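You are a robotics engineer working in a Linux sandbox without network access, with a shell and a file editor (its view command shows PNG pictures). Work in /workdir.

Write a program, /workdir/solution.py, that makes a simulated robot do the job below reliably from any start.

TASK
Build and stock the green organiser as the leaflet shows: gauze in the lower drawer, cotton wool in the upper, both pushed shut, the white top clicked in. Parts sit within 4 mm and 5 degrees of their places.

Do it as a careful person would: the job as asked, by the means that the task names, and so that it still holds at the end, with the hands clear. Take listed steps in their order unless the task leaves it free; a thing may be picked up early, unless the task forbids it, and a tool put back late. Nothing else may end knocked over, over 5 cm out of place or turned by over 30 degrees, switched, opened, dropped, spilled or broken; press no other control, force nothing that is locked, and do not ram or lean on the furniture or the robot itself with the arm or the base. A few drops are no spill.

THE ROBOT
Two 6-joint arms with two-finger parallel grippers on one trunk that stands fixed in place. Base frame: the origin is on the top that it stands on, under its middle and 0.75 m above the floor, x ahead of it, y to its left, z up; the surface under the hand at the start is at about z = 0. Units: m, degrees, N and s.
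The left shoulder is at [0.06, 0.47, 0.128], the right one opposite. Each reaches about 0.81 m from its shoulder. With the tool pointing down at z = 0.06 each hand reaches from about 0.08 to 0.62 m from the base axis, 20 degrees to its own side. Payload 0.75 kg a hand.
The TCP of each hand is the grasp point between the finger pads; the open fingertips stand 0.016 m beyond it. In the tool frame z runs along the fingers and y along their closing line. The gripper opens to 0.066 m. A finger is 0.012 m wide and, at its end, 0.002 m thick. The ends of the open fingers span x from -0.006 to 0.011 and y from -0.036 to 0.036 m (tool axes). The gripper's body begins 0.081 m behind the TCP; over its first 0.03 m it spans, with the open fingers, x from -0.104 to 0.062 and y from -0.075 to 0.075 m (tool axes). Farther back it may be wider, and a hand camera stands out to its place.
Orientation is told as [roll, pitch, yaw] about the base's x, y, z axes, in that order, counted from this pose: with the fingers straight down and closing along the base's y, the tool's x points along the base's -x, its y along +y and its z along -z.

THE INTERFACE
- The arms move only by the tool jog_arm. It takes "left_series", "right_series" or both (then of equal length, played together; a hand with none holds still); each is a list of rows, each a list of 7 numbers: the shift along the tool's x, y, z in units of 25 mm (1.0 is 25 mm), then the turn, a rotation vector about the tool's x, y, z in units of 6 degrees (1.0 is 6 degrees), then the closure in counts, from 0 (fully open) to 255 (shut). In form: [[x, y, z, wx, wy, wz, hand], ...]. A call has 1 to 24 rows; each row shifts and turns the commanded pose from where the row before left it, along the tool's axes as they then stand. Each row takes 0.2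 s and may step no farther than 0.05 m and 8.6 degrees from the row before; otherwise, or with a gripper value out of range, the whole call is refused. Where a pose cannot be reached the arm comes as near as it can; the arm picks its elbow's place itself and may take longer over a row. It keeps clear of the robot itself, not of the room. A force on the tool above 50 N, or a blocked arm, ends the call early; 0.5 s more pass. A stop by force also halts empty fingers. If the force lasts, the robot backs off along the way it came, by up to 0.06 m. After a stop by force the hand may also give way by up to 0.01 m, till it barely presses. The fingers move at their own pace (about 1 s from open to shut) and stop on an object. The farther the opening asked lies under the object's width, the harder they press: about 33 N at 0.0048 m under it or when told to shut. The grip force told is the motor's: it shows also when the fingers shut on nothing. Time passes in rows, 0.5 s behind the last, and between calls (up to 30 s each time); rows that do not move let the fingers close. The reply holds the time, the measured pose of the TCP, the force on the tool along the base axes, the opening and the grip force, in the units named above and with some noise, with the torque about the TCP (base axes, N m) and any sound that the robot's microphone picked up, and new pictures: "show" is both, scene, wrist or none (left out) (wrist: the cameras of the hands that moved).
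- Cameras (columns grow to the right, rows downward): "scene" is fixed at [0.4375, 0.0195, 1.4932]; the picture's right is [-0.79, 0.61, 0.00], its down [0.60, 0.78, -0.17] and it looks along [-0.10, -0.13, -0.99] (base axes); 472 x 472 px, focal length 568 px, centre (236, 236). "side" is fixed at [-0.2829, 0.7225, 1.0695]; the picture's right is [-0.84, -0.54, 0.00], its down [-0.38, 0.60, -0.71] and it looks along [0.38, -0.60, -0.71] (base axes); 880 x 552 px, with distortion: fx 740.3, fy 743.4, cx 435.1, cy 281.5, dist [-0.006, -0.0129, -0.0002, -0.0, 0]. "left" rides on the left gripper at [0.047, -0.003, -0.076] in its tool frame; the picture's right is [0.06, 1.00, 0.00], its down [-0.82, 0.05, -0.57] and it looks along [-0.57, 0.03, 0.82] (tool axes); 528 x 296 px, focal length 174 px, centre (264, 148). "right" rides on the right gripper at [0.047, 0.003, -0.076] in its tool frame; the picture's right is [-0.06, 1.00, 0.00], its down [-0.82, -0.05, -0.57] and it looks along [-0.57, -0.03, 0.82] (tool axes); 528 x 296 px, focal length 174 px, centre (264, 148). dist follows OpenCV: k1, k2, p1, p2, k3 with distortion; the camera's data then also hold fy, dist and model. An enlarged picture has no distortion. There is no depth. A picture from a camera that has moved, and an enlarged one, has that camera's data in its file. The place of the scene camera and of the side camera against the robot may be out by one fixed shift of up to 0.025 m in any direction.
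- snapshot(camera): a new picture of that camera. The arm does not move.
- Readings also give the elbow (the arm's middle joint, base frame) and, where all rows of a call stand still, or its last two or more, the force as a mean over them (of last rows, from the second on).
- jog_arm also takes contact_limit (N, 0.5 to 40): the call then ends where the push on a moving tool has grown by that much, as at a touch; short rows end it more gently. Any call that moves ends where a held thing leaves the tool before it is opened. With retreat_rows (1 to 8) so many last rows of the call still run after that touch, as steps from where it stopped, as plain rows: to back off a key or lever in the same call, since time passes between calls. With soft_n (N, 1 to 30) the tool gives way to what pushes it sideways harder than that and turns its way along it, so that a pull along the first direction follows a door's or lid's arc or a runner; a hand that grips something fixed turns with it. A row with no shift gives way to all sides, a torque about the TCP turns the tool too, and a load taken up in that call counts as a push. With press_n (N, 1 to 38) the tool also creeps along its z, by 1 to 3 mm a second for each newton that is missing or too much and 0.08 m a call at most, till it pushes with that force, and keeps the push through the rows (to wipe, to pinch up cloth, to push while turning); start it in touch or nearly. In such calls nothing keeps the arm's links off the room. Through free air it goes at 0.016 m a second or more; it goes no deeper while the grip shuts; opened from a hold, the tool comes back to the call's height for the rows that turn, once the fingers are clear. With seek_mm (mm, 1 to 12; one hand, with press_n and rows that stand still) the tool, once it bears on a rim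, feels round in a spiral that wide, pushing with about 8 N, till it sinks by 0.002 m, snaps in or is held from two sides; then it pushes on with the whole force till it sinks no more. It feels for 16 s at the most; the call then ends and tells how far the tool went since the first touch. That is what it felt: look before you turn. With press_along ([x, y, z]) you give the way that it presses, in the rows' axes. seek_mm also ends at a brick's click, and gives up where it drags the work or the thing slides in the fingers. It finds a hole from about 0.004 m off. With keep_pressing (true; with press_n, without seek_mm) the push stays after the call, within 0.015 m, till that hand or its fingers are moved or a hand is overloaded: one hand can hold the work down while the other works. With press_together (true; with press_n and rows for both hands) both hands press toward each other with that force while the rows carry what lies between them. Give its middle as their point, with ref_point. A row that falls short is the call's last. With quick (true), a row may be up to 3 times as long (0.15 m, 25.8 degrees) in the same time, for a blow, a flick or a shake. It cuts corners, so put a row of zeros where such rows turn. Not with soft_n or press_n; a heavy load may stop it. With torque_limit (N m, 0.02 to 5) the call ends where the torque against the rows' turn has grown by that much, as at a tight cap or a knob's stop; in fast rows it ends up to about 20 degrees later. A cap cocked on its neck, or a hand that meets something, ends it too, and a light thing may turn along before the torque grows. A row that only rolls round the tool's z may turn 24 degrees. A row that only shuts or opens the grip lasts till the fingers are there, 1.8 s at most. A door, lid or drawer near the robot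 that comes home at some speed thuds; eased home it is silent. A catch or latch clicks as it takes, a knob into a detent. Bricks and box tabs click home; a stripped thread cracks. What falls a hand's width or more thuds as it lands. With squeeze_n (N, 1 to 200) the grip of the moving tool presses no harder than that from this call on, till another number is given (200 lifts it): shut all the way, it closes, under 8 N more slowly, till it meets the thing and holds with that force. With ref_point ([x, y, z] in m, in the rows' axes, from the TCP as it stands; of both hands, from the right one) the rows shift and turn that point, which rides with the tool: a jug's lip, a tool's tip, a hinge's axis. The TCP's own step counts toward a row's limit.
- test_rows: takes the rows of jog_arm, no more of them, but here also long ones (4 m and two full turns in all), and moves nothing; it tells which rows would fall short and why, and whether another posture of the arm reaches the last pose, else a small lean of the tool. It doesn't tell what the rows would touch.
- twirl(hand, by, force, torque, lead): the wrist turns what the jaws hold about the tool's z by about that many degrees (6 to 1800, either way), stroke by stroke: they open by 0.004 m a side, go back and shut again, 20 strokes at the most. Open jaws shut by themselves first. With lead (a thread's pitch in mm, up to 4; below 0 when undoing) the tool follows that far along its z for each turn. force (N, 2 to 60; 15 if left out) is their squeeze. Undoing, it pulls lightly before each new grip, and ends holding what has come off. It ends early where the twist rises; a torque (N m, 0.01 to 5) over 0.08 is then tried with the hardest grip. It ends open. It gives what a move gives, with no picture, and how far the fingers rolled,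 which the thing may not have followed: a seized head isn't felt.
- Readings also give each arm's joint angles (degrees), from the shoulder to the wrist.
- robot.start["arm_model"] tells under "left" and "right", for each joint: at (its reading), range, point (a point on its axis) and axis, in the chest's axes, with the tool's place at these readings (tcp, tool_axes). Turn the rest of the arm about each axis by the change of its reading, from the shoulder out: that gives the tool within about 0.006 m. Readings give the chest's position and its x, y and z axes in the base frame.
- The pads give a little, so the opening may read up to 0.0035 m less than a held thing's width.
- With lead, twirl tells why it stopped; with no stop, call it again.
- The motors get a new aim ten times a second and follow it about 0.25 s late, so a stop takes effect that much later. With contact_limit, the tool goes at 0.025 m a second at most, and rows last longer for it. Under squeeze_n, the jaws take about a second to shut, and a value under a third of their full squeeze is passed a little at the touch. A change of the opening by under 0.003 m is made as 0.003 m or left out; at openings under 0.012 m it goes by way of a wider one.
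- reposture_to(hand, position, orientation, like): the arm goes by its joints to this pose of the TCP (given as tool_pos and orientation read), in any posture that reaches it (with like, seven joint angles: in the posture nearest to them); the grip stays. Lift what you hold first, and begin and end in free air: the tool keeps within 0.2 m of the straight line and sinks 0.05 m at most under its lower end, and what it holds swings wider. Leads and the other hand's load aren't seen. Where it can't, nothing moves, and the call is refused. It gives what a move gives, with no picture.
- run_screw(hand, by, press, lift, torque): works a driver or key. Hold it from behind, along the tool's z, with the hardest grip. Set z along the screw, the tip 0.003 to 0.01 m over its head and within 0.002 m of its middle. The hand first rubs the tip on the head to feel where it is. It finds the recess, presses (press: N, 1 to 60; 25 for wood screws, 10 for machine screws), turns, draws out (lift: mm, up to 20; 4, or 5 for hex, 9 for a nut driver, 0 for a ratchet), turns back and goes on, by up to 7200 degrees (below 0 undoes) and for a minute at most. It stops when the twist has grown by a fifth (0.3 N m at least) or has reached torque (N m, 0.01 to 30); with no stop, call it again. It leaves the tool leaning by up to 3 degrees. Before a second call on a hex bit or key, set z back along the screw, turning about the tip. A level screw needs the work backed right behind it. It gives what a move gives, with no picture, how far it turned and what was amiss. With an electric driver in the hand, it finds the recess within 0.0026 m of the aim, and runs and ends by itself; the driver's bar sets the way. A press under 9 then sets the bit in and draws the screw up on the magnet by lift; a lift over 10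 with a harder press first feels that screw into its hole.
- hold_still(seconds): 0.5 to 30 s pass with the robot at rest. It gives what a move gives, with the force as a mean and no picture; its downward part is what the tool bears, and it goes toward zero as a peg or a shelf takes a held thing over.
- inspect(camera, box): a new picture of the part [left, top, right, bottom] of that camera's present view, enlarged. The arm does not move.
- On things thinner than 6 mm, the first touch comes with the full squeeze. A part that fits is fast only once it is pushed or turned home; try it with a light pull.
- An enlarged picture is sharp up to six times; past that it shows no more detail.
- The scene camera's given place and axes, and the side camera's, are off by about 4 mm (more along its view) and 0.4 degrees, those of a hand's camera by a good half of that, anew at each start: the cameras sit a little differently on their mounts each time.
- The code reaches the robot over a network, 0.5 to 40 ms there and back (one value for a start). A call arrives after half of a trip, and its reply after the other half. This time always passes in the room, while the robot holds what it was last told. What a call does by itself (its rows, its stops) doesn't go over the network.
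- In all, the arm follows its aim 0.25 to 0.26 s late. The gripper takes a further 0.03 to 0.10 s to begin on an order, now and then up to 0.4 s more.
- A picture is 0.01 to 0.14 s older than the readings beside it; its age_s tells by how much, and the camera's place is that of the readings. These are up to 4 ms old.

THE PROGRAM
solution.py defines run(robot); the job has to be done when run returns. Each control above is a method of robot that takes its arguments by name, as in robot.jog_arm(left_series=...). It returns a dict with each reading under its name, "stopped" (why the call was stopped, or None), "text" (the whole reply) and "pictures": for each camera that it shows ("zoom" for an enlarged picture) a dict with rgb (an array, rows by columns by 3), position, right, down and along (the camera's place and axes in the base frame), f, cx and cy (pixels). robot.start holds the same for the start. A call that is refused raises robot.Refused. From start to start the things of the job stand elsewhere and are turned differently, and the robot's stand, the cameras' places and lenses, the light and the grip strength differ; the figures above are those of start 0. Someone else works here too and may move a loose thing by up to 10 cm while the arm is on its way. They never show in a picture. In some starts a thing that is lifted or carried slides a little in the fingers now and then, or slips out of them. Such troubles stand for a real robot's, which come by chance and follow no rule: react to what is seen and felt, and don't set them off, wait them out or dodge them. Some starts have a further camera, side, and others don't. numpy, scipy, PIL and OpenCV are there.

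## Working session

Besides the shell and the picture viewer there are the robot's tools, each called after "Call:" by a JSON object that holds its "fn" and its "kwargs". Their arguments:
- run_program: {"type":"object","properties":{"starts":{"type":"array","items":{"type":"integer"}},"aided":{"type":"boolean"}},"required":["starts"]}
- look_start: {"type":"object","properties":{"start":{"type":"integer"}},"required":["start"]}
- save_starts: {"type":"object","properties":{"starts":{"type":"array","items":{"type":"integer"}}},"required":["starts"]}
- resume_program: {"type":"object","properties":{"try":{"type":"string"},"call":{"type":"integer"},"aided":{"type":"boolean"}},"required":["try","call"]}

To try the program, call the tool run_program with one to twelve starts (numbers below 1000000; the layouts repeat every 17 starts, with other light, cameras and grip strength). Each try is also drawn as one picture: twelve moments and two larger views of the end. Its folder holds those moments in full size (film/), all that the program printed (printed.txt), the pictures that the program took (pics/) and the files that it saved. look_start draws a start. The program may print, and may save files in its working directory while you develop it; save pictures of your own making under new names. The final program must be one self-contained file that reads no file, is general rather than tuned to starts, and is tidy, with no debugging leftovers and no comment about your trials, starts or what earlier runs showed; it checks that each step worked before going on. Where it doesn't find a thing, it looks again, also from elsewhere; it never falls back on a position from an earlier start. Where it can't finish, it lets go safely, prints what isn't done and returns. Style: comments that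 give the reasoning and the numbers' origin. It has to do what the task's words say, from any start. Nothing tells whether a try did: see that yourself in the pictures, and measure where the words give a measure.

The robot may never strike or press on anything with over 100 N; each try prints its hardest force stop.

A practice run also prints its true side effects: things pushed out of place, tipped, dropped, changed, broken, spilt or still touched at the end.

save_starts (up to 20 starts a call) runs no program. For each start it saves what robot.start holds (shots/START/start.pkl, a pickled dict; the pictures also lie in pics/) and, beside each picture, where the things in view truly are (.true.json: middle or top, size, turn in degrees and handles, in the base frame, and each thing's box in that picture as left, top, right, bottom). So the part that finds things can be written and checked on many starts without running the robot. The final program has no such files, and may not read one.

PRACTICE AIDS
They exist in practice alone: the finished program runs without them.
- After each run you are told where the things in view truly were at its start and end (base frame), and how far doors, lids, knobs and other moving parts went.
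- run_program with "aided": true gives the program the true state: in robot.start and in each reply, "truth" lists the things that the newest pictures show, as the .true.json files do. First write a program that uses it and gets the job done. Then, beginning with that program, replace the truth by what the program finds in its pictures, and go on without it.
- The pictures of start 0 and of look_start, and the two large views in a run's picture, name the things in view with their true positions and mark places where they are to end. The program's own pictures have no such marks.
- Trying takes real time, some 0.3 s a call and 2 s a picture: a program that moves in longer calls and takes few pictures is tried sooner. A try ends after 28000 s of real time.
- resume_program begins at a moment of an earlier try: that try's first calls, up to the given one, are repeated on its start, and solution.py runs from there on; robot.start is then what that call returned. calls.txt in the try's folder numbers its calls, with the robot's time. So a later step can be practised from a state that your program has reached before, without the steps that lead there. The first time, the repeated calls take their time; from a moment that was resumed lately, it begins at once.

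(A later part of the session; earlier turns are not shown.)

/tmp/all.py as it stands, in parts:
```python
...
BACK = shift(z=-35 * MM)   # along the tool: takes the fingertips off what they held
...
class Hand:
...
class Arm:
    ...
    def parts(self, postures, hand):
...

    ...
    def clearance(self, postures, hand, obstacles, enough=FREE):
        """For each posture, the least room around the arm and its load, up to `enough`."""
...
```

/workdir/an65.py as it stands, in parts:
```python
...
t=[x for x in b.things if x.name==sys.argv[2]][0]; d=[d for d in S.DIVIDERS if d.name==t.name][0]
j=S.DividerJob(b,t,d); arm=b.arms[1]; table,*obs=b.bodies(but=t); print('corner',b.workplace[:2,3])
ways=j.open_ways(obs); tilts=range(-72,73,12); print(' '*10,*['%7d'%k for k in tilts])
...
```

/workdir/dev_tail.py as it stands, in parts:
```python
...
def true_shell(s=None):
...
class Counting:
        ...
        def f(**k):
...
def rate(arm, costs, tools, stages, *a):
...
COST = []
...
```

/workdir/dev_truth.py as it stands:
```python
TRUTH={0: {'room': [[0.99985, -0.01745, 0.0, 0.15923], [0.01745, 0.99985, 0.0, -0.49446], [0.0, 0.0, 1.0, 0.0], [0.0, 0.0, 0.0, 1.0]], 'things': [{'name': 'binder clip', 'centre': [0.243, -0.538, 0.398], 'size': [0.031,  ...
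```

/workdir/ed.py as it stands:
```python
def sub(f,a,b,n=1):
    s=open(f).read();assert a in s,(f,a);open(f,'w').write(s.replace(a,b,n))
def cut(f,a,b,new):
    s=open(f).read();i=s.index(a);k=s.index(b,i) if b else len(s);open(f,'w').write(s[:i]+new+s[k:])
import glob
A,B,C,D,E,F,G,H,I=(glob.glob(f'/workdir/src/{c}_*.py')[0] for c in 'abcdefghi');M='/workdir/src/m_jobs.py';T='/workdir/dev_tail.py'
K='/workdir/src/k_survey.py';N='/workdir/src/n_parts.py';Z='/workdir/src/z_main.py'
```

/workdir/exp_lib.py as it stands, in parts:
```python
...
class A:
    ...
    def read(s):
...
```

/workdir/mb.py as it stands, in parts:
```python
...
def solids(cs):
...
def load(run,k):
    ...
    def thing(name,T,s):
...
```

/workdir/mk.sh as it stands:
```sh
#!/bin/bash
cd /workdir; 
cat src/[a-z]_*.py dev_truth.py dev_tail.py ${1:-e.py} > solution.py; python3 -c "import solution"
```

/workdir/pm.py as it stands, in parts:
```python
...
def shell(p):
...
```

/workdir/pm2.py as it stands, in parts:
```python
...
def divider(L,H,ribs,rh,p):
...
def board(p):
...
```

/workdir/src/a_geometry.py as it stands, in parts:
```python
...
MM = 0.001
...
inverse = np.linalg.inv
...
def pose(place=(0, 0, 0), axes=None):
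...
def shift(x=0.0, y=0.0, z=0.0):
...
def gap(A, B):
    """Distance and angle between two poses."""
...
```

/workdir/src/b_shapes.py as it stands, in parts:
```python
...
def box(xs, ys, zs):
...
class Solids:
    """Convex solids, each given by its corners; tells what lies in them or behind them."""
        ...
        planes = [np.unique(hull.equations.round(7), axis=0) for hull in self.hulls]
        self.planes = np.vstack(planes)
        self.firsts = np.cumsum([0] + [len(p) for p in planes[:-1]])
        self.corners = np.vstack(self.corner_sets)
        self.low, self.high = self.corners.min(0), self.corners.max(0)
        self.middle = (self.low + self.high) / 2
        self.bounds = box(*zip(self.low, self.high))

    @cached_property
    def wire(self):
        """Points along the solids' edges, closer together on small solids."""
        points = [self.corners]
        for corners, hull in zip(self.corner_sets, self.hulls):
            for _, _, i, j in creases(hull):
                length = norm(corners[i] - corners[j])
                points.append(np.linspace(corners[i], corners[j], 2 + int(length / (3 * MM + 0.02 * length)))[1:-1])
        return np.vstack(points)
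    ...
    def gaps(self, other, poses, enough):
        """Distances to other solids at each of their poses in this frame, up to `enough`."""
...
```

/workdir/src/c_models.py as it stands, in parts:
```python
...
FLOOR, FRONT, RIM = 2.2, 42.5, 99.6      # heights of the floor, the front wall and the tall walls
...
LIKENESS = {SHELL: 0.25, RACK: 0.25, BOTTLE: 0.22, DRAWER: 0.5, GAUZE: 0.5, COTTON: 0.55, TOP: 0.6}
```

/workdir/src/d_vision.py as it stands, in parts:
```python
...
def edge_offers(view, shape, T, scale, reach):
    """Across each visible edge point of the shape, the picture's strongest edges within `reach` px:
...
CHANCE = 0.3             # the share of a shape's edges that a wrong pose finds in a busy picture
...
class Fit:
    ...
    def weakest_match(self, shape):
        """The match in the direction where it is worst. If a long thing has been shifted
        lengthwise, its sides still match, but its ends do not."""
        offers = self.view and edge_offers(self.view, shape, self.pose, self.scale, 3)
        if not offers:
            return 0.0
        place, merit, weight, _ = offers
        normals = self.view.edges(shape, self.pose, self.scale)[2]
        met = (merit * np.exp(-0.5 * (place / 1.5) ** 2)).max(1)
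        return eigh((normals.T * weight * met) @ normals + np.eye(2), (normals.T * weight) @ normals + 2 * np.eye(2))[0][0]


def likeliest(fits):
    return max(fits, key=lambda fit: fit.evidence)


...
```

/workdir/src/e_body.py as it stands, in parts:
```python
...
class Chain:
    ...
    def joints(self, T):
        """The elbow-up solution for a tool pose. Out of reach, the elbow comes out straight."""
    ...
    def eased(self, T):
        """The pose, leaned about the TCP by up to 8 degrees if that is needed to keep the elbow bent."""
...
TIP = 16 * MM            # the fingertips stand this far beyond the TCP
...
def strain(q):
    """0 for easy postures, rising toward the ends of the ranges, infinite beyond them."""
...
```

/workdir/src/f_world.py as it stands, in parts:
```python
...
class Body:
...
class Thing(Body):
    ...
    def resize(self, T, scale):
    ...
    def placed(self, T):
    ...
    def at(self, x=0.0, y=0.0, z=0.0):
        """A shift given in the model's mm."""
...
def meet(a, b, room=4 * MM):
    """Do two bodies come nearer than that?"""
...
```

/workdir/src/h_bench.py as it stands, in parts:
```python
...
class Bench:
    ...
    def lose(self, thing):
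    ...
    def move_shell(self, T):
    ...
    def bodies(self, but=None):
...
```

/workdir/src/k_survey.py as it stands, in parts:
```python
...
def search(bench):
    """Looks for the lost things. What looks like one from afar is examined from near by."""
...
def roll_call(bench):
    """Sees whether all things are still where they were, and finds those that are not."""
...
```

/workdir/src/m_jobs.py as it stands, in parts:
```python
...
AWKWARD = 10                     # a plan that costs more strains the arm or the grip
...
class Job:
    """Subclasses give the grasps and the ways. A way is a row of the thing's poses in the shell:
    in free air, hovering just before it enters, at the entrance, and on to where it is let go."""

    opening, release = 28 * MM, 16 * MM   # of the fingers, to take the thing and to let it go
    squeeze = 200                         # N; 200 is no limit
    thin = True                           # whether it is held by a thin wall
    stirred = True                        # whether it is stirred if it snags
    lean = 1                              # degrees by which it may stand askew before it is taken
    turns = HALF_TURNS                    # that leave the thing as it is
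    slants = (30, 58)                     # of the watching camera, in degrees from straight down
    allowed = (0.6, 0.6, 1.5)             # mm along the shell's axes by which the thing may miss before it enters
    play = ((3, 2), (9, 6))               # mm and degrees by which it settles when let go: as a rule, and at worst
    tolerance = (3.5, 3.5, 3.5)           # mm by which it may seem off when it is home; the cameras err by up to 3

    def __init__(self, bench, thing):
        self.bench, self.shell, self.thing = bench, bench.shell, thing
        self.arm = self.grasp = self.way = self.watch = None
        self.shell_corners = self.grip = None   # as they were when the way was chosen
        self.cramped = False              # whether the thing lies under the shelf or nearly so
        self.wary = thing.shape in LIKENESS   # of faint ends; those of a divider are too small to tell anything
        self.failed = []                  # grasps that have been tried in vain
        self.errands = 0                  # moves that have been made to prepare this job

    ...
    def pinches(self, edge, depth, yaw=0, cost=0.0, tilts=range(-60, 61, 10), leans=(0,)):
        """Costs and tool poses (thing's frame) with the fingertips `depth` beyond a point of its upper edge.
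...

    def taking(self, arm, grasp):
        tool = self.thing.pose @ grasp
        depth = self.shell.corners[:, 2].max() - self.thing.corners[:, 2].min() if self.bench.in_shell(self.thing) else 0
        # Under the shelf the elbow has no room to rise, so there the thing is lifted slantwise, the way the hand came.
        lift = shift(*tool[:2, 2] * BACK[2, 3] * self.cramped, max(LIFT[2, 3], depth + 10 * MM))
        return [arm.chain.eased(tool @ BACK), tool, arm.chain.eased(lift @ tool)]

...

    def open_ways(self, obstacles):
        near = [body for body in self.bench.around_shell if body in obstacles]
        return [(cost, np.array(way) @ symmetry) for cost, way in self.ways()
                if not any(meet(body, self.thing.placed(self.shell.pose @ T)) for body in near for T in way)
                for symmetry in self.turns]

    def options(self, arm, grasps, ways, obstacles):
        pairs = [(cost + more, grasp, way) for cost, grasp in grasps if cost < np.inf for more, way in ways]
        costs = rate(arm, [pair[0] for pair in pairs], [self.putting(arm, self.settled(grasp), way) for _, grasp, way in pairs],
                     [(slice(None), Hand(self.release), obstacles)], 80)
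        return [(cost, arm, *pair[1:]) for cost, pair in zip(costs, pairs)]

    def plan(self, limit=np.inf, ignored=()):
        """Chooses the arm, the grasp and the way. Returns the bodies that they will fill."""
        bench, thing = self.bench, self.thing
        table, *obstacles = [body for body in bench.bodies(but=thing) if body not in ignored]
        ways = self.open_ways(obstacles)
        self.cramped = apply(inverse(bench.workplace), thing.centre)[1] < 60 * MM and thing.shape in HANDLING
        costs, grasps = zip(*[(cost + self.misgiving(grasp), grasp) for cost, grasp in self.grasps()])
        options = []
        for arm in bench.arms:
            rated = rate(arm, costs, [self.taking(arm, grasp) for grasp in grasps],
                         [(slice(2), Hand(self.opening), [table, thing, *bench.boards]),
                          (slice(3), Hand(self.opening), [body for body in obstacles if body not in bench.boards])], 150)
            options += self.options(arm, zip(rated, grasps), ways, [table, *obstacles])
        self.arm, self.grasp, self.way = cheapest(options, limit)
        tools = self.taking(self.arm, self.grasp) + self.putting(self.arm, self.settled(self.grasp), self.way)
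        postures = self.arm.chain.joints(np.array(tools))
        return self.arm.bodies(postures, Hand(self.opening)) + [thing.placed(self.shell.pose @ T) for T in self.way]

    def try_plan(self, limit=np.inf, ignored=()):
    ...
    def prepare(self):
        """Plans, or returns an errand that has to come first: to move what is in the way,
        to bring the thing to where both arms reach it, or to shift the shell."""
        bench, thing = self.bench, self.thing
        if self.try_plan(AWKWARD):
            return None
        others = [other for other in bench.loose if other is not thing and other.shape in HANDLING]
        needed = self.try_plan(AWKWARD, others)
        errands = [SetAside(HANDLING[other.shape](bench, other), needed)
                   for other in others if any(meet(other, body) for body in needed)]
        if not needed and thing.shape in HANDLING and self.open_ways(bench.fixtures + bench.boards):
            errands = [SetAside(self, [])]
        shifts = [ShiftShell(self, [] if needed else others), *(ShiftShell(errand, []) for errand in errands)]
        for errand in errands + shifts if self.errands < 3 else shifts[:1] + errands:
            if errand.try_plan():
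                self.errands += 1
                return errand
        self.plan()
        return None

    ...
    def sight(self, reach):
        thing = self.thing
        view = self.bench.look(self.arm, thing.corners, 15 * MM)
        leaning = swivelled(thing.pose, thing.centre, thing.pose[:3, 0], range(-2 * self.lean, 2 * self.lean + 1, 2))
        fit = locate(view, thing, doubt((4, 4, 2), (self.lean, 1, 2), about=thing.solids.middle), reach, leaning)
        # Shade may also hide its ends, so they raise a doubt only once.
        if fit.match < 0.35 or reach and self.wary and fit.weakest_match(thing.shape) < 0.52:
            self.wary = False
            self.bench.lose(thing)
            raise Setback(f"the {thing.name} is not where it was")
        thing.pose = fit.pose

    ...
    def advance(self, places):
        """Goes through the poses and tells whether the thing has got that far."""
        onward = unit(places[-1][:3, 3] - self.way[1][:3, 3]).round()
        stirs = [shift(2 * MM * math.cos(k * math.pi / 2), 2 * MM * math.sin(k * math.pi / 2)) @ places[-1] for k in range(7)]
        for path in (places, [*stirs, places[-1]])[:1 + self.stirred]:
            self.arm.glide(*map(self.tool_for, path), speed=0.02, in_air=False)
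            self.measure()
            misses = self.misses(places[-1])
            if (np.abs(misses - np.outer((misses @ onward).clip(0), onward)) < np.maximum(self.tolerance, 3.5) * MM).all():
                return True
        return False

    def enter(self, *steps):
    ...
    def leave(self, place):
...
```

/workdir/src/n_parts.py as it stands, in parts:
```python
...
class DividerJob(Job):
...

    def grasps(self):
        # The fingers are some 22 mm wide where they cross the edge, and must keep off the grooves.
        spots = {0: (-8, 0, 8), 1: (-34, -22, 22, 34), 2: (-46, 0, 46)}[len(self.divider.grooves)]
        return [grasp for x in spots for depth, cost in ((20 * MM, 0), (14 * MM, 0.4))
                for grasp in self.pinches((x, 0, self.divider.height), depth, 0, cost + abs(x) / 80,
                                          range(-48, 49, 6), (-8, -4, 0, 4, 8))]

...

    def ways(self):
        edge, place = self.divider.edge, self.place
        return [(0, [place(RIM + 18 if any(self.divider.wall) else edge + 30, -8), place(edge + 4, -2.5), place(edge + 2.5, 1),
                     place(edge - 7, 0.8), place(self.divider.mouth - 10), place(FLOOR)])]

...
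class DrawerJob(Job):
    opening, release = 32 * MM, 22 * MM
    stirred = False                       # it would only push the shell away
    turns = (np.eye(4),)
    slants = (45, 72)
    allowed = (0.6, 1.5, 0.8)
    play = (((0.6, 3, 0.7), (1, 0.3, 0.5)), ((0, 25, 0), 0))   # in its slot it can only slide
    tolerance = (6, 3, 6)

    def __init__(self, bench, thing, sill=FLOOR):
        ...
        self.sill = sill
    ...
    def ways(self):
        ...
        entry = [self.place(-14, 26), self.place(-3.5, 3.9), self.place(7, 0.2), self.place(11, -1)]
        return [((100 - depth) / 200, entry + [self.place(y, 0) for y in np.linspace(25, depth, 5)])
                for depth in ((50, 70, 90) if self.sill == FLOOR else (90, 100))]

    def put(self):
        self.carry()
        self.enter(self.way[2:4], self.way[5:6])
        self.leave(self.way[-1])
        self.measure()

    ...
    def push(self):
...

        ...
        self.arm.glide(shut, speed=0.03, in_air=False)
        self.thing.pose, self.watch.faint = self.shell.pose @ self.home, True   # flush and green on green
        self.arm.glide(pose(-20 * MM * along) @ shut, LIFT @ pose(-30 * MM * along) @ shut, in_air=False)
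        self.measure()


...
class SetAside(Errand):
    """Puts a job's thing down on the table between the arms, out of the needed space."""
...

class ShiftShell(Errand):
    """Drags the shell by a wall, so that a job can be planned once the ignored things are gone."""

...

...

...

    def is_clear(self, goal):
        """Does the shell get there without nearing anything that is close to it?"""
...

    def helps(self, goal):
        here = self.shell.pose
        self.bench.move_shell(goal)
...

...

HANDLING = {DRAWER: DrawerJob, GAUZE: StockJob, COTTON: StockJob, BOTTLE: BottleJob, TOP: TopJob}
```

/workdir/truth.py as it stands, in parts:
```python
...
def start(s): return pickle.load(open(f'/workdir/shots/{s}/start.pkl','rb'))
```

```bash
cd /workdir && cp -r src /tmp/src_ctx12 && PYTHONPATH=. python3 - <<'E'
from ed import *
sub(N,'''        # The fingers are some 22 mm wide where they cross the edge, and must keep off the grooves.
''','''        # The fingers are some 22 mm wide where they cross the edge, and must keep off the grooves.
        # They must not lean, or the divider would jam between its pegs and lift their board.
''')
sub(N,'''cost + abs(x) / 80,
                                          range(-48, 49, 6), (-8, -4, 0, 4, 8))]''','''cost + abs(x) / 80, range(-48, 49, 4))]''')
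# drawer entry
sub(N,'''    stirred = False                       # it would only push the shell away
''','''    stirred = False                       # it would only push the shell away
    shortfall = 6                         # rubbing a wall of the slot, it takes the shell along by a few mm
''')
sub(N,"for y in np.linspace(25, depth, 5)]","for y in np.linspace(19, depth, 4)]")
sub(N,'''        self.enter(self.way[2:4], self.way[5:6])
        self.leave(self.way[-1])
''','''        self.thing.haunts = [self.shell.pose @ self.way[-1]]
        self.enter(self.way[2:4], self.way[4:5], self.way[5:6])
        self.leave(self.way[-1])
''')
sub(N,'''        self.thing.pose, self.watch.faint = self.shell.pose @ self.home, True   # flush and green on green
''','''        self.thing.pose, self.watch.faint = self.shell.pose @ self.home, True   # flush and green on green
        self.thing.haunts.append(self.thing.pose)
''')
sub(M,'''    lean = 1  ''','''    shortfall = 3.5                       # mm by which it may lag on its way in without having snagged
    lean = 1  ''')
sub(M,"np.maximum(self.tolerance, 3.5) * MM).all():","np.maximum(self.tolerance, self.shortfall) * MM).all():")
sub(M,'''            if (np.abs(misses - np.outer((misses @ onward).clip(0), onward)) < np''','''            misses -= np.outer((misses @ onward).clip(0), onward)   # farther in does no harm
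            if (np.abs(misses) < np''')
# slid check
sub(M,'''        self.wary = thing.shape in LIKENESS   # of faint ends; those of a divider are too small to tell anything
''','')
sub(M,'''        # Shade may also hide its ends, so they raise a doubt only once.
        if fit.match < 0.35 or reach and self.wary and fit.weakest_match(thing.shape) < 0.52:
            self.wary = False
''','''        if fit.match < 0.35 or thing.shape in LIKENESS and fit.has_slid(thing.shape):
''')
sub(D,'''

def likeliest(fits):''','''
    def has_slid(self, shape):
        """Would the shape fit much better up to 100 mm farther along its length?"""
        def evidence(step):
            offers = edge_offers(self.view, shape, self.pose @ pose(step * MM * lengthwise), self.scale, 4)
            return (edges_met(*offers[:2], 2.5) - CHANCE) @ offers[2] if offers else 0.0

        lengthwise = np.eye(3)[np.argmax(shape.high - shape.low)]
        return max(evidence(step) for step in range(-99, 100, 3) if abs(step) > 10) > 1.2 * evidence(0) + 5


def edges_met(place, merit, blur):
    return (merit * np.exp(-0.5 * (place / blur) ** 2)).max(1)


def likeliest(fits):''')
sub(D,"        met = (merit * np.exp(-0.5 * (place / 1.5) ** 2)).max(1)\n","        met = edges_met(place, merit, 1.5)\n")
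# mouth
sub(M,'''        options = []
        for arm in bench.arms:
            rated = rate(arm, costs, [self.taking(arm, grasp) for grasp in grasps],
                         [(slice(2), Hand(self.opening), [table, thing, *bench.boards]),
                          (slice(3), Hand(self.opening), [body for body in obstacles if body not in bench.boards])], 150)
''','''        # Nothing else may be where the fingers will shut, so that space is reckoned like a load.
        mouth = Body(Solids([box((-6 * MM, 6 * MM), (-self.opening / 2, self.opening / 2), (-TIP, TIP))]), pose())
        stages = [(slice(2), Hand(self.opening), [table, thing, *bench.boards]),
                  (slice(3), Hand(self.opening, mouth, pose()), [body for body in obstacles if body not in bench.boards])]
        options = []
        for arm in bench.arms:
            rated = rate(arm, costs, [self.taking(arm, grasp) for grasp in grasps], stages, 150)
''')
E
./mk.sh; cat an64.py an62.py fk.py par.sh
```

```text
from an37 import *
import os
b=load(sys.argv[1]); S.save_state=lambda b:None
t=[x for x in b.things if x.name==sys.argv[2]][0]; d=[d for d in S.DIVIDERS if d.name==t.name][0]
print(S.numbers(t.pose)*S.U6, t.pose[:3,2], b.table)
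j=S.DividerJob(b,t,d); os.environ['WHY']='1'
print(bool(j.try_plan()))
"""re-plan the first top plan of earlier runs with the present source"""
from an37 import *
import re,time
r=sys.argv[1]; t=open(f'/workdir/runs/{r}/printed.txt').read()
m=re.search(r'c(\d+)\] do DONE BottleJob',t); old=re.findall(r'plan (\w+) top (\w+) cost \[([\d.]+)',t[m.end():])
import glob
n=min(k for k in (int(f.split('/s')[-1][:-4]) for f in glob.glob(f'/workdir/runs/{r}/s[0-9]*.pkl')) if k>=int(m[1]))
b=load(f'{r},{n:03d}'); S.say=lambda *a:None; S.save_state=lambda b:None
top=[x for x in b.things if x.name=='top'][0]; j=S.TopJob(b,top); t0=time.time()
try:
    e=j.prepare() or j; out=f'{type(e).__name__} {e.arm.name} {S.COST} z {e.grasp[:3,2].round(2)}'
except S.Setback as s: out=str(s)
print(r,'L',int(r.split('start')[1])%17,'old',old[0],'new',out,f'{time.time()-t0:.0f}s')
"""fk.py layout,job ... : one line per job"""
import sys;sys.path.insert(0,'/workdir')
from fake import *
log=[]
S.say=lambda *a: log.append(' '.join(map(str,a[1:]))[:75]) if a[0] in('plan','reach_for') else None
S.print=lambda *a: log.append(' '.join(map(str,a)))
for a in sys.argv[1:]:
    n,_,j=a.partition(',');n=int(n);os.environ.pop('J',0)
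    if j: os.environ['J']=j
    S.START=n;t=time.time();f=Fake(n);log.clear()
    try: main(f);r='ok'
    except Exception as e: r=("FAIL",repr(e)[:100],[(x.name,x.lineno) for x in S.traceback.extract_tb(e.__traceback__)[-4:]])
    print(a,r,'robot',round(f.r['time']),'cpu',round(time.time()-t),[l for l in log if os.environ.get('ALL') or ':' in l or 'SetAside' in l],flush=True)
#!/bin/bash
# par.sh script args... : runs halves in parallel
s=$1; shift; a=("$@"); h=$(( (${#a[@]}+1)/2 ))
export OMP_NUM_THREADS=1 OPENBLAS_NUM_THREADS=1
timeout -s INT ${T:-550} python3 $s "${a[@]:0:$h}" > /tmp/o1 2>&1 &
timeout -s INT ${T:-550} python3 $s "${a[@]:$h}" > /tmp/o2 2>&1; wait; cat /tmp/o1 /tmp/o2 | cut -c1-${W:-220}
```

```bash
cd /workdir && cat > an73.py <<'E'
"""re-plan each job's first plan of earlier runs with the present source; env ONLY=regex"""
from an37 import *
import re,time
S.say=lambda *a:None; S.save_state=lambda b:None
def job(b,name,k=0):
    ts=[x for x in b.loose if x.name==name];t=ts[0]
    if 'divider' in name: return S.DividerJob(b,t,[d for d in S.DIVIDERS if d.name==name][0])
    return S.HANDLING[t.shape](b,t,*[S.RAIL]*(name in('upper drawer','cotton wool')))
if __name__=='__main__':
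  for r in sys.argv[1:]:
    txt=open(f'/workdir/runs/{r}/printed.txt').read();pos=0;out=[]
    for name in [d.name for d in S.DIVIDERS]+['lower drawer','gauze','upper drawer','cotton wool','bottle','top']:
        c0=int(re.search(r'c(\d+)\]',txt[pos:])[1]) if pos else 0
        n=min(k for k in (int(f.split('/s')[-1][:-4]) for f in S.os.popen(f'ls /workdir/runs/{r}/s[0-9]*.pkl').read().split()) if k>=c0)
        if re.search(os.environ.get('ONLY','.'),name):
            b=load(f'{r},{n:03d}');j=job(b,name);t0=time.time();old=re.search(r'plan (\w+) .* cost \[([\d.]+)',txt[pos:])
            try:
                e=j.prepare() or j
                if e is not j or S.COST[0]>float(old[2])+1 or S.COST[0]>S.AWKWARD: out.append(f'{name}: {type(e).__name__} {e.thing.name} {S.COST[0]} (was {old and old.groups()}) {time.time()-t0:.0f}s')
            except S.Setback as s: out.append(f'{name}: NONE (was {old and old.groups()})')
        m=re.search(rf'c\d+\] do DONE \w+Job {name}',txt[pos:])
        if not m: break
        pos+=m.start()
    if out: print(r,'L',int(r.split('start')[1])%17,out,flush=True)
E
ONLY=divider W=400 ./par.sh an73.py $(ls runs | grep -E '^0(26|27|30|32)')
```

```text
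026_start114 L 12 ["tall long divider: DividerJob tall long divider 4.43 (was ('DividerJob', '2.9')) 1s"]
026_start143 L 7 ["tall long divider: NONE (was ('DividerJob', '5.28'))"]
027_start159 L 6 ["tall long divider: NONE (was ('DividerJob', '2.45'))"]
030_start182 L 12 ["tall long divider: NONE (was ('DividerJob', '2.72'))"]
032_start194 L 7 ['tall long divider: NONE (was None)']
```

```bash
cd /workdir && sed -n 119,155p src/c_models.py; python3 an37.py 032_start194,071; cp v/a.png v/b.png; P=runs/031_start193/pics; python3 - <<'E'
import cv2,glob,numpy as np
a=cv2.imread('/workdir/v/b.png');b=cv2.imread('/workdir/runs/031_start193/pics/791_zoom.png')[260:440,100:290];b=cv2.resize(b,None,fx=3.55,fy=3.55,interpolation=cv2.INTER_CUBIC)
cv2.imwrite('/workdir/v/a.png',np.hstack([a[:639,350:],b[:639]]))
E
```

```text
@dataclass
class Divider:
    name: str
    length: float
    height: float
    grooves: tuple
    racked: tuple        # its place on the board on which the dividers come
    seat: tuple          # x, y and turn (degrees) in the shell
    mouth: float         # height of the lower of the two grooves that take it
    edge: float          # height of the highest edge on which its foot could land
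    wall: tuple          # direction of a wall that is higher still and can guide it

    def __post_init__(self):
        self.solids = divider_solids(self.length, self.height, self.grooves)
        self.shape = Shape(self.solids, "white", spacing=2)


FRONT_ROW, BACK_ROW = (LOW_Y - PLATE - INSIDE_Y) / 2, (TALL_Y + PLATE + INSIDE_Y) / 2
DIVIDERS = [Divider("tall long divider", 144.9, 65.6, (0,), (0, -4.8), (TRAY_X, TALL_Y, 0), 60, 70, (-1, 0)),
            Divider("low long divider", 144.9, 43.6, (-THIRD, THIRD), (0, -59), (TRAY_X, LOW_Y, 0), 40, 55, (-1, 0)),
            Divider("left short divider", 47.9, 40.1, (), (-68.7, -113.7), (TRAY_X - THIRD, FRONT_ROW, 90), 40, 46, (0, 0)),
            Divider("right short divider", 47.9, 40.1, (), (-1.5, -113.7), (TRAY_X + THIRD, FRONT_ROW, 90), 40, 46, (0, 0)),
            Divider("tall short divider", 52.2, 59.9, (), (66.5, -113.7), (TRAY_X, BACK_ROW, 90), 60, 68, (0, 1))]
BOARD = 8.3              # thickness of the boards on which the parts are laid out
RACK = Shape([box((-106.9, 106.9), (-141, 141), (0, BOARD))]
             + [solid + (*d.racked, BOARD) for d in DIVIDERS for solid in d.solids],
             lambda x, y, z: "white" if z > BOARD + 0.1 else "wood" if y < 20 else "any")

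# How each thing may rest on the table, the right way up first.
RESTS = {shape: [np.eye(4)] for shape in (SHELL, RACK, DRAWER, GAUZE, COTTON, TOP, BOTTLE)}
RESTS[BOTTLE].append(shift(-50 * MM, 0, 17.1 * MM) @ turn(EY, math.pi / 2))
RESTS.update({d.shape: [np.eye(4), shift(z=(PLATE + 3.6 * bool(d.grooves)) * MM) @ turn(EX, math.pi / 2) @ pose(-d.shape.middle)]
              for d in DIVIDERS})

# From afar, the things themselves score more than this, and whatever else looks like them scores less.
LIKENESS = {SHELL: 0.25, RACK: 0.25, BOTTLE: 0.22, DRAWER: 0.5, GAUZE: 0.5, COTTON: 0.55, TOP: 0.6}
```

View /workdir/v/a.png

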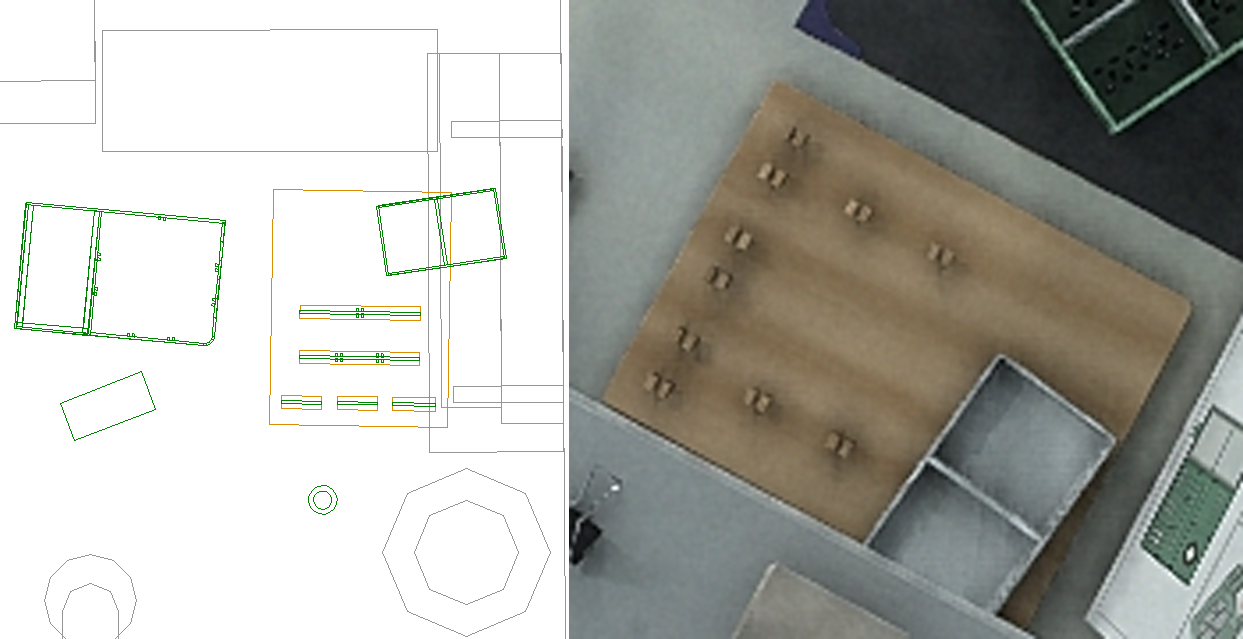

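```bash
cd /workdir && PYTHONPATH=. python3 - <<'E'
from ed import *
cut(N,'class ShiftShell(Errand):','    def grasps(self):\n        """By the front wall','''class Drag(Errand):
    """Slides a thing along, so that a job can be planned once the ignored things are gone.
    Here a way is a single step, in the thing's own frame."""

    def __init__(self, job, thing, ignored=()):
        super().__init__(job.bench, thing)
        self.job, self.ignored = job, ignored

    def taking(self, arm, grasp):
        tool = self.thing.pose @ grasp
        return [arm.chain.eased(tool @ BACK), tool, tool]

    def putting(self, arm, grasp, way):
        return self.taking(arm, way[0] @ grasp)

    def tool_for(self, place):
        return self.thing.pose @ place @ inverse(self.arm.hand.grip)

    def suppose(self, T):
        self.thing.pose = T

    def helps(self, goal):
        here = self.thing.pose
        self.suppose(goal)
        planned = self.job.try_plan(AWKWARD - 2, self.ignored)   # it will not end just there
        self.suppose(here)
        return bool(planned)

    def put(self):
        self.leave(self.way[0])
        self.done = True


class DrawOut(Drag):
    """Slides a divider lengthwise from under the shelf, no farther than one pair of pegs keeps it upright."""

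    lean = DividerJob.lean

    def grasps(self):
        return self.job.grasps(68)

    def open_ways(self, obstacles):
        thing = self.thing
        goals = [thing.placed(thing.pose @ thing.at(part * self.job.divider.length)) for part in (-0.27, 0.27)]
        return [(0, [inverse(thing.pose) @ goal.pose]) for goal in goals
                if not any(meet(body, goal) for body in obstacles if body not in self.bench.boards) and self.helps(goal.pose)]


class ShiftShell(Drag):
    opening = 20 * MM

    def __init__(self, job, ignored):
        super().__init__(job, job.shell, ignored)
        self.start = None

''')
cut(N,'''    def taking(self, arm, grasp):
        tool = self.shell.pose @ grasp''','    def is_clear(self, goal):','''    def suppose(self, T):
        self.bench.move_shell(T)

''')
cut(N,'''    def helps(self, goal):
        here = self.shell.pose''','    @cached_property','')
cut(N,'''    def ways(self):
        self.start = self.shell.pose''','HANDLING = {','''    def open_ways(self, obstacles):
        self.start = self.shell.pose
        return [(20 * np.mean([gap(goal, other)[0] for other in self.goals]), [inverse(self.start) @ goal])
                for goal in self.goals]

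    def put(self):
        super().put()
        self.shell.pose = self.start
        self.suppose(self.start @ self.way[0])   # with all that is in it
        self.bench.lose(self.shell)
        roll_call(self.bench)


''')
sub(N,'''    def grasps(self):
        # The fingers are some 22 mm''','''    def grasps(self, tilt=48):
        # The fingers are some 22 mm''')
sub(N,'''0, cost + abs(x) / 80, range(-48, 49, 4))]''','''0, cost + abs(x) / 80,
                                          range(-tilt, tilt + 1, 4))]''')
sub(M,'''        if not needed and thing.shape in HANDLING and self.open_ways(bench.fixtures + bench.boards):
            errands = [SetAside(self, [])]''','''        if not needed and self.open_ways(bench.fixtures + bench.boards):
            errands = [SetAside(self, []) if thing.shape in HANDLING else DrawOut(self, thing)]''')
sub(M,"to bring the thing to where both arms reach it, or","to bring the thing into better reach, or")
E
./mk.sh; ONLY=divider W=400 ./par.sh an73.py 026_start114 026_start143 027_start159 030_start182 032_start194 030_start177; cat an65.py
```

```text
026_start114 L 12 ["tall long divider: DividerJob tall long divider 4.43 (was ('DividerJob', '2.9')) 1s"]
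026_start143 L 7 ["tall long divider: NONE (was ('DividerJob', '5.28'))"]
027_start159 L 6 ["tall long divider: NONE (was ('DividerJob', '2.45'))"]
030_start182 L 12 ["tall long divider: NONE (was ('DividerJob', '2.72'))"]
032_start194 L 7 ['tall long divider: NONE (was None)']
"""clearance table for taking/putting the tall divider"""
from an37 import *
b=load(sys.argv[1]); S.save_state=lambda b:None
t=[x for x in b.things if x.name==sys.argv[2]][0]; d=[d for d in S.DIVIDERS if d.name==t.name][0]
j=S.DividerJob(b,t,d); arm=b.arms[1]; table,*obs=b.bodies(but=t); print('corner',b.workplace[:2,3])
ways=j.open_ways(obs); tilts=range(-72,73,12); print(' '*10,*['%7d'%k for k in tilts])
for lean in map(int,sys.argv[3].split(',')):
  for x in (-58,-46,-34,-22,22,34,46,58):
    row=[]
    for tilt in tilts:
        best=(-99,-99)
        for c,g in j.pinches((x,0,d.height),.014,0,0,(tilt,),(lean,)):
            q=arm.chain.joints(np.array(j.taking(arm,g)))
            a=arm.clearance(q,S.Hand(j.opening),obs+[table],.03).min()*1e3 if arm.strain(q).max()<np.inf else -99
            p=-99
            for _,w in ways:
                q=arm.chain.joints(np.array(j.putting(arm,j.settled(g),w)))
                if arm.strain(q).max()<np.inf: p=max(p,arm.clearance(q,S.Hand(j.release),obs+[table],.03).min()*1e3)
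            best=max(best,(a,p),key=lambda v:(min(v),max(v)))
        row.append('%3d/%3d'%best)
    print('%3d x%4d '%(lean,x),*row)
```

```bash
cd /workdir && cat > an74.py <<'E'
from an73 import *
for r in sys.argv[1:]:
    n=sorted(os.popen(f'ls /workdir/runs/{r}/s[0-9]*.pkl').read().split())[0][-7:-4]
    b=load(f'{r},{n}');j=job(b,'tall long divider');t=j.thing;T=t.pose;out=[]
    for d in(-20,-30,-39,-50):
        t.pose=T@t.at(d);ok=j.try_plan();out.append((d,S.COST[0]))
    t.pose=T;e=S.DrawOut(j,t);print(r,out,'ways',len(e.open_ways(b.bodies(but=t)[1:])),bool(e.try_plan()),S.COST,[getattr(o,'name','f') for o in b.bodies(but=t)[1:] if S.meet(o,t.placed(T@t.at(-39)))])
E
python3 an74.py 026_start143 027_start159 030_start182 032_start194; python3 an65.py 032_start194,071 'tall long divider' 0
```

```text
026_start143 [(-20, inf), (-30, inf), (-39, inf), (-50, inf)] ways 0 False [inf] ['f']
027_start159 [(-20, inf), (-30, inf), (-39, inf), (-50, inf)] ways 0 False [inf] ['f']
030_start182 [(-20, inf), (-30, inf), (-39, inf), (-50, inf)] ways 0 False [inf] ['f']
032_start194 [(-20, inf), (-30, inf), (-39, inf), (-50, inf)] ways 0 False [inf] ['f']
corner [ 0.19 -0.42]
               -72     -60     -48     -36     -24     -12       0      12      24      36      48      60      72
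  0 x -58   -1/-41   8/-31   4/-25 -16/-25 -14/-28 -11/-28 -11/-18 -15/  3 -29/  3 -24/-16 -23/-26 -19/-29 -28/-29
  0 x -46   -3/-38  10/-32  -2/-28 -19/-27 -10/-29 -13/-25 -10/-10 -20/ 13 -28/ 12 -24/-22 -23/-29 -23/-35 -26/-32
  0 x -34    0/-37  14/-36  -8/-30 -21/-30  -8/-29 -15/-24  -8/ -1 -24/ 20 -27/-10 -24/-26 -23/-32 -27/-35 -27/-35
  0 x -22    2/-36   7/-36 -14/-32 -20/-31 -10/-28 -13/-20 -12/ 20 -28/ 20 -26/-17 -23/-29 -25/-30 -25/-35 -28/-38
  0 x  22    4/-38 -15/-35 -24/-30 -12/-29 -14/-17 -14/ 20 -29/ 20 -28/-20 -25/-28 -26/-31 -27/-32 -27/-36 -26/-36
  0 x  34   -1/-35 -20/-35 -24/-32 -15/-26 -14/-10 -18/ 20 -28/ -1 -29/-24 -27/-29 -26/-30 -27/-30 -26/-36 -27/-37
  0 x  46   -8/-32 -24/-35 -20/-29 -16/-22 -13/ 12 -23/ 13 -27/-10 -29/-25 -27/-29 -26/-27 -26/-28 -22/-32 -28/-38
  0 x  58  -13/-29 -25/-29 -17/-26 -16/-16 -13/  3 -28/  3 -27/-18 -28/-28 -26/-28 -24/-25 -22/-25 -22/-31 -29/-41
```

```bash
cd /workdir && cat > an75.py <<'E'
from an73 import *
for r in sys.argv[1:]:
    n=sorted(os.popen(f'ls /workdir/runs/{r}/s[0-9]*.pkl').read().split())[0][-7:-4]
    b=load(f'{r},{n}');j=job(b,'tall long divider');t=j.thing;T=t.pose;arm=b.arms[1];obs=b.bodies(but=t);print(r,T[:3,3])
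    for dx in(30,0,-30,-60):
        row=[]
        for dy in(0,20,40,60,80):
            t.pose=S.shift(dx*1e-3,dy*1e-3)@T;best=(-99,)
            for x,tilt in((-22,0),(-22,12),(-34,12),(22,0),(22,-12),(34,-12),(34,-20),(46,-24)):
              for dep in(.02,.014):
                for c,g in j.pinches((x,0,j.divider.height),dep,0,0,(tilt,)):
                    q=arm.chain.joints(np.array(j.taking(arm,g)))
                    if arm.strain(q).max()==np.inf: continue
                    c=arm.clearance(q,S.Hand(j.opening),obs,.03)*1e3
                    best=max(best,(c.min(),c.round().astype(int).tolist(),x,tilt,q),key=lambda v:v[0])
            q=best[-1];parts=arm.parts(q,S.Hand(j.opening))
            who=min(((o.solids.gaps(s,S.inverse(o.pose)@p,.04).min(),k,i) for k,o in enumerate(obs) for i,(s,p) in enumerate(parts) if o.solids is not S.PEDESTAL))[1:]
            row.append(f'{best[1]} {best[2]},{best[3]} o{who[0]}p{who[1]}'.ljust(31))
        print(f'{dx:4d}',*row)
E
./par.sh an75.py 032_start194 027_start159
```

```text
032_start194 [ 0.36 -0.34  0.  ]
  30 [-11, -14, -11] -22,0 o5p1      [-9, -15, -10] 34,-12 o5p1      [-13, -13, -13] 22,0 o5p1       [-11, -14, -13] 46,-24 o5p1     [-10, -12, -11] -22,0 o5p1     
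   0 [-5, -12, -8] 34,-20 o5p1       [-3, -10, -4] -22,0 o5p1        [-10, -9, -7] -34,12 o5p1       [-5, -8, -6] 22,0 o5p1          [-6, -8, -8] 34,-20 o5p1       
 -30 [0, -5, -5] 46,-24 o5p1         [0, -2, -1] -22,0 o5p1          [6, -1, 5] -22,0 o5p1           [1, 0, 2] -34,12 o5p1           [4, 1, 4] 22,0 o5p1            
 -60 [4, 1, 1] 46,-24 o5p1           [9, 5, 5] 46,-24 o20p4          [7, 8, 8] -22,0 o20p4           [12, 7, 11] -22,0 o20p4         [9, 8, 10] -34,12 o5p1         
027_start159 [ 0.39 -0.32 -0.  ]
  30 [-8, -12, -9] -22,0 o5p1        [-7, -14, -9] 34,-12 o5p1       [-12, -12, -12] 22,0 o5p1       [-7, -16, -9] 22,0 o5p1         [-6, -10, -10] 34,-20 o5p1     
   0 [2, -3, -2] 34,-20 o5p1         [3, -1, 2] -22,0 o5p1           [-2, -2, 0] -34,12 o5p1         [1, -2, 1] -22,12 o5p1          [0, -3, -3] 34,-20 o5p1        
 -30 [6, 3, 2] 34,-20 o20p4          [12, 8, 9] 34,-20 o20p4         [12, 9, 13] -22,0 o20p4         [8, 8, 10] -34,12 o20p4         [10, 9, 10] 22,0 o20p4         
 -60 [13, 8, 8] 34,-20 o20p4         [12, 8, 11] 22,-12 o20p4        [18, 12, 18] -22,0 o20p4        [14, 13, 15] -34,12 o20p4       [20, 17, 21] -34,12 o5p1       
```

```bash
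cd /workdir && PYTHONPATH=. python3 - <<'E'
from ed import *
old=open('/tmp/src_ctx12/n_parts.py').read()
cut(N,'class Drag(Errand):',None,old[old.index('class ShiftShell(Errand):'):])
sub(M,'''        if not needed and self.open_ways(bench.fixtures + bench.boards):
            errands = [SetAside(self, []) if thing.shape in HANDLING else DrawOut(self, thing)]''','''        if not needed and thing.shape in HANDLING and self.open_ways(bench.fixtures + bench.boards):
            errands = [SetAside(self, [])]''')
sub(M,"to bring the thing into better reach, or","to bring the thing to where both arms reach it, or")
sub(N,"def grasps(self, tilt=48):","def grasps(self):")
sub(N,"range(-tilt, tilt + 1, 4))]","range(-64, 65, 4))]")
cut(N,'''    def ways(self):
        edge, place = self.divider.edge''','    def put(self):','''    def ways(self):
        """If the hand cannot follow it to the floor, it is left to slide down its grooves."""
        edge, mouth, place = self.divider.edge, self.divider.mouth, self.place
        entry = [place(RIM + 18 if any(self.divider.wall) else edge + 30, -8), place(edge + 4, -2.5), place(edge + 2.5, 1),
                 place(edge - 7, 0.8), place(mouth - 10)]
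        return [(0, [*entry, self.home])] + [(3 + z / 20, [*entry, place(z)]) for z in range(mouth - 10, 15, -6)]

''')
E
./mk.sh; cat > an74.py <<'E'
from an73 import *
for r in sys.argv[1:]:
    n=sorted(os.popen(f'ls /workdir/runs/{r}/s[0-9]*.pkl').read().split())[0][-7:-4]
    b=load(f'{r},{n}');j=job(b,'tall long divider');t0=time.time()
    print(r,bool(j.try_plan()) and (S.COST,j.arm.name,j.grasp[:3,3]*1e3,j.grasp[:3,2],j.grasp[:3,0],j.way[-1][:3,3]*1e3/j.thing.scale,j.way[-1][0,0],round(time.time()-t0)))
E
python3 an74.py 026_start114 026_start143 027_start159 030_start182 032_start194
```

```text
026_start114 ([4.43], 'right', array([-22.52,   0.  ,  69.15]), array([ 0.,  0., -1.]), array([1., 0., 0.]), array([44.3, 18.9,  2.2]), np.float64(1.0), 1)
026_start143 False
027_start159 False
030_start182 False
032_start194 False
```

```bash
cd /workdir && cat > an76.py <<'E'
from an73 import *
r=sys.argv[1];n=sorted(os.popen(f'ls /workdir/runs/{r}/s[0-9]*.pkl').read().split())[0][-7:-4]
b=load(f'{r},{n}');j=job(b,'tall long divider');t=j.thing;obs=b.bodies(but=t)
for arm in b.arms:
 for x,tilt in((-34,-60),(-58,-60),(-58,-48),(-66,-44)):
  for c,g in j.pinches((x,0,j.divider.height),.014,0,0,(tilt,)):
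    q=arm.chain.joints(np.array(j.taking(arm,g)))
    if arm.strain(q).max()==np.inf: continue
    print(arm.name,x,tilt,g[:3,0],'take',(arm.clearance(q,S.Hand(j.opening),obs,.03)*1e3).round(),(q[1]/S.DEG).round())
    for _,w in j.open_ways(obs)[2:4]:
        q=arm.chain.joints(np.array(j.putting(arm,g,w)));print('    put',(arm.clearance(q,S.Hand(j.release),obs,.03)*1e3).round(),arm.strain(q).max().round(1),(q[-2]/S.DEG).round())
E
python3 an76.py 032_start194
```

```text
right -34 -60 [-0.5   0.   -0.87] take [15. 18. 15.] [ 49.  33.  93. -36. 104. 147.]
    put [9. 9. 7. 6. 5. 5. 5. 5.] inf [ 57.  71.  11. -45. 146. 126.]
    put [-14. -14. -21. -20. -20. -21. -21. -17.] 0.0 [  27.   17.  110.   80.   48. -114.]
right -34 -60 [0.5  0.   0.87] take [  7. -20.  -8.] [ 49.  33.  93. -36. 104. -33.]
    put [ 14.  14. -14. -14. -18. -21. -21.   1.] inf [ 57.  71.  11. -45. 146. -54.]
    put [-14. -14. -21. -20. -20. -21. -21. -17.] 0.0 [ 27.  17. 110.  80.  48.  66.]
right -58 -60 [-0.5   0.   -0.87] take [10.  9. 17.] [ 51.  36.  87. -35. 107. 147.]
    put [7. 7. 6. 6. 5. 5. 5. 5.] inf [ 58.  72.  11. -44. 146. 127.]
    put [-14. -14. -17. -17. -21. -23. -23. -17.] 0.0 [  24.   15.  113.   80.   50. -116.]
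right -58 -60 [0.5  0.   0.87] take [ 7. -0.  8.] [ 51.  36.  87. -35. 107. -33.]
    put [  9.   9. -12. -12. -15. -17. -17.  -4.] inf [ 58.  72.  11. -44. 146. -53.]
    put [-14. -14. -17. -17. -21. -23. -23. -17.] 0.0 [ 24.  15. 113.  80.  50.  64.]
right -58 -48 [-0.67  0.   -0.74] take [17. 13.  5.] [ 49.  29.  91. -29.  98. 146.]
    put [4. 4. 3. 3. 3. 3. 3. 4.] inf [ 57.  69.  11. -32. 140. 135.]
    put [ -7.  -7. -15. -15. -15. -20. -20. -15.] 0.0 [ 27.  13. 107.  59.  47. -96.]
right -58 -48 [0.67 0.   0.74] take [15.  9.  5.] [ 49.  29.  91. -29.  98. -34.]
    put [30. 30. 15. 14. 11.  7.  7.  8.] inf [ 57.  69.  11. -32. 140. -45.]
    put [ -7.  -7. -15. -15. -15. -20. -20. -15.] 0.0 [ 27.  13. 107.  59.  47.  84.]
right -66 -44 [-0.72  0.   -0.69] take [17.  9.  1.] [ 49.  28.  91. -27.  96. 145.]
    put [4. 4. 3. 3. 3. 3. 3. 4.] inf [ 57.  68.  11. -29. 138. 138.]
    put [ -5.  -5. -15. -15. -15. -17. -17. -12.] 0.0 [ 27.  12. 106.  52.  47. -90.]
right -66 -44 [0.72 0.   0.69] take [17.  9.  1.] [ 49.  28.  91. -27.  96. -35.]
    put [30. 30. 17. 16. 17. 14. 14. 10.] inf [ 57.  68.  11. -29. 138. -42.]
    put [ -5.  -5. -15. -15. -15. -17. -17. -12.] 0.0 [ 27.  12. 106.  52.  47.  90.]
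```

```bash
cd /workdir && cat > an77.py <<'E'
from an73 import *
import copy
print([round(1e3*(min(t['foot_top_z'][0] for t in S.TRUTH[n]['things'] if t['centre'][2]>.3)-S.true_shell(n)[0][2,3])) for n in range(17) if any(t['centre'][2]>.3 for t in S.TRUTH[n]['things'])])
for r in sys.argv[1:]:
    n=sorted(os.popen(f'ls /workdir/runs/{r}/s[0-9]*.pkl').read().split())[0][-7:-4]
    b=load(f'{r},{n}');j=job(b,'tall long divider');t=j.thing;T=t.pose;arm=b.arms[1];sh=b.fixtures[5];row=[]
    for dx in(0,-30,-45,-60):
        t.pose=S.shift(dx*1e-3)@T;best=(-99,)
        for x,tilt in((-22,0),(-22,8),(-34,8),(-34,12),(22,0),(22,-8),(22,-16),(34,-12),(34,-20)):
            for c,g in j.pinches((x,0,j.divider.height),.014,0,0,(tilt,)):
                q=arm.chain.joints(np.array(j.taking(arm,g)))
                if arm.strain(q).max()<np.inf: best=max(best,(arm.clearance(q,S.Hand(j.opening),[sh],.03).min()*1e3,x,tilt,q),key=lambda v:v[0])
        g=[round((arm.clearance(best[-1],S.Hand(),[S.Body(sh.solids,S.pose(a*.002)@sh.pose,sh.berth)],.03).min()*1e3-best[0])/2,1) for a in np.eye(3)]
        row.append(f'{best[0]:.1f} {best[1:3]} {np.array(g)}')
    print(r,*row)
E
python3 an77.py 026_start143 027_start159 030_start182 030_start177 032_start194; grep -h -o "room \[[^]]*\]" runs/0{26,27,30,32}*/printed.txt | tr -d '[]' | awk '{for(i=2;i<=NF;i++){s[i]+=$i;q[i]+=$i*$i}}END{for(i=2;i<=NF;i++)printf "%.1f+-%.1f ",s[i]/NR,sqrt(q[i]/NR-(s[i]/NR)^2)}'
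```

```text
0.3+-5.0 -0.9+-4.0 0.1+-0.5 Traceback (most recent call last):
  File "/workdir/an77.py", line 3, in <module>
    print([round(1e3*(min(t['foot_top_z'][0] for t in S.TRUTH[n]['things'] if t['centre'][2]>.3)-S.true_shell(n)[0][2,3])) for n in range(17) if any(t['centre'][2]>.3 for t in S.TRUTH[n]['things'])])
                      ~~~^^^^^^^^^^^^^^^^^^^^^^^^^^^^^^^^^^^^^^^^^^^^^^^^^^^^^^^^^^^^^^^^^^^^^^^
  File "/workdir/an77.py", line 3, in <genexpr>
    print([round(1e3*(min(t['foot_top_z'][0] for t in S.TRUTH[n]['things'] if t['centre'][2]>.3)-S.true_shell(n)[0][2,3])) for n in range(17) if any(t['centre'][2]>.3 for t in S.TRUTH[n]['things'])])
                          ~~~~~~~~~~~~~~~^^^
TypeError: 'NoneType' object is not subscriptable
```

```bash
cd /workdir && sed -i "3s/if t\['centre'\]\[2\]>.3/if t['centre'][2]>.3 and t['foot_top_z']/; 3s/any(t\['centre'\]\[2\]>.3/any(t['centre'][2]>.3 and t['foot_top_z']/" an77.py && python3 an77.py 026_start143 027_start159 030_start182 030_start177 032_start194;  grep -h -o "room \[[^]]*\]" runs/0{26,27,30,32}*/printed.txt | tr -s ' ' | cut -c6- | tr '\n' ' '
```

```text
[389, 389, 389, 389, 389, 390, 390, 390, 389, 389, 389, 390, 390, 389, 390, 390, 390]
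026_start143 -8.4 (-22, 0) [ 0.3 -0.9 -0.3] -2.0 (34, -20) [ 0.5 -0.7 -0.2] 0.8 (34, -20) [ 0.2 -0.8  0. ] 3.5 (34, -20) [ 0. -1.  0.]
027_start159 -3.0 (34, -20) [ 0.2 -0.9 -0. ] 2.5 (22, -16) [ 0.1 -1.  -0. ] 5.5 (22, -16) [ 0.2 -0.9  0. ] 8.2 (34, -20) [ 0.4 -0.5 -0. ]
030_start182 -4.3 (-22, 0) [ 0.6 -0.1 -0. ] 2.3 (22, -16) [-0.1 -0.8 -0. ] 3.7 (34, -20) [ 0.5 -0.5 -0. ] 5.9 (34, -20) [-0.1 -1.  -0. ]
030_start177 -0.4 (22, -16) [ 0.5 -0.4 -0.3] 4.1 (34, -20) [ 0.2 -0.8 -0. ] 6.7 (22, -16) [ 0.3 -0.7  0. ] 9.7 (22, -16) [ 0.1 -0.9  0. ]
032_start194 -9.9 (22, -16) [ 0.8 -0.4 -0.2] -5.2 (34, -20) [ 0.4 -0.9  0.1] -2.5 (22, -16) [ 0.4 -0.7  0.1] 0.6 (22, -16) [ 0. -1.  0.]
[ 4.44 -0.22 0.48] [4.43 5.41 0.35] [ 2.99 -2.7 -0.21] [ 4.02 0.24 -0.49] [-7.72 5.35 -0.67] [-3.99 6.35 -0.78] [-5.91 0.76 -0.36] [-6.68 -3.23 0.24] [ 8.81 -4.41 0.97] [ 5.22 -2.24 -0.19] [ 4.53 -0.77 -0.23] [-6.08 -6.07 0.54] [-5.38 1.2 -0.44] [-6.64 0.38 0.42] [-6.27 -6.12 0.43] [ 5.08 -5.08 0.88] [ 0.47 1.45 -0.1 ] [ 6.48 -5.38 0.7 ] [ 3.07 3.26 -0.46] [ 2.17 -3.85 0.29] [-2.07 0.46 -0.19] [ 5.7 -7.04 0.11] [ 0.59 -6.62 0.89] [-0.45 -2.08 0.05] [-1.62 -4.62 0.14] [ 4.21 -4.73 1.38] [10.5 1.13 0.28] [ 2.82 3.03 -0.3 ] [-7.06 4.11 -0.1 ] [-5.07 5.52 0.04] [1.56 1.21 0.01] [ 3.17 5.23 -0.21] [-3.29 -3.68 -0.76] [ 4.4 -5.2 -0.17] [ 0.09 -4.55 1.45] [-4.76 2.31 0.33] 
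```

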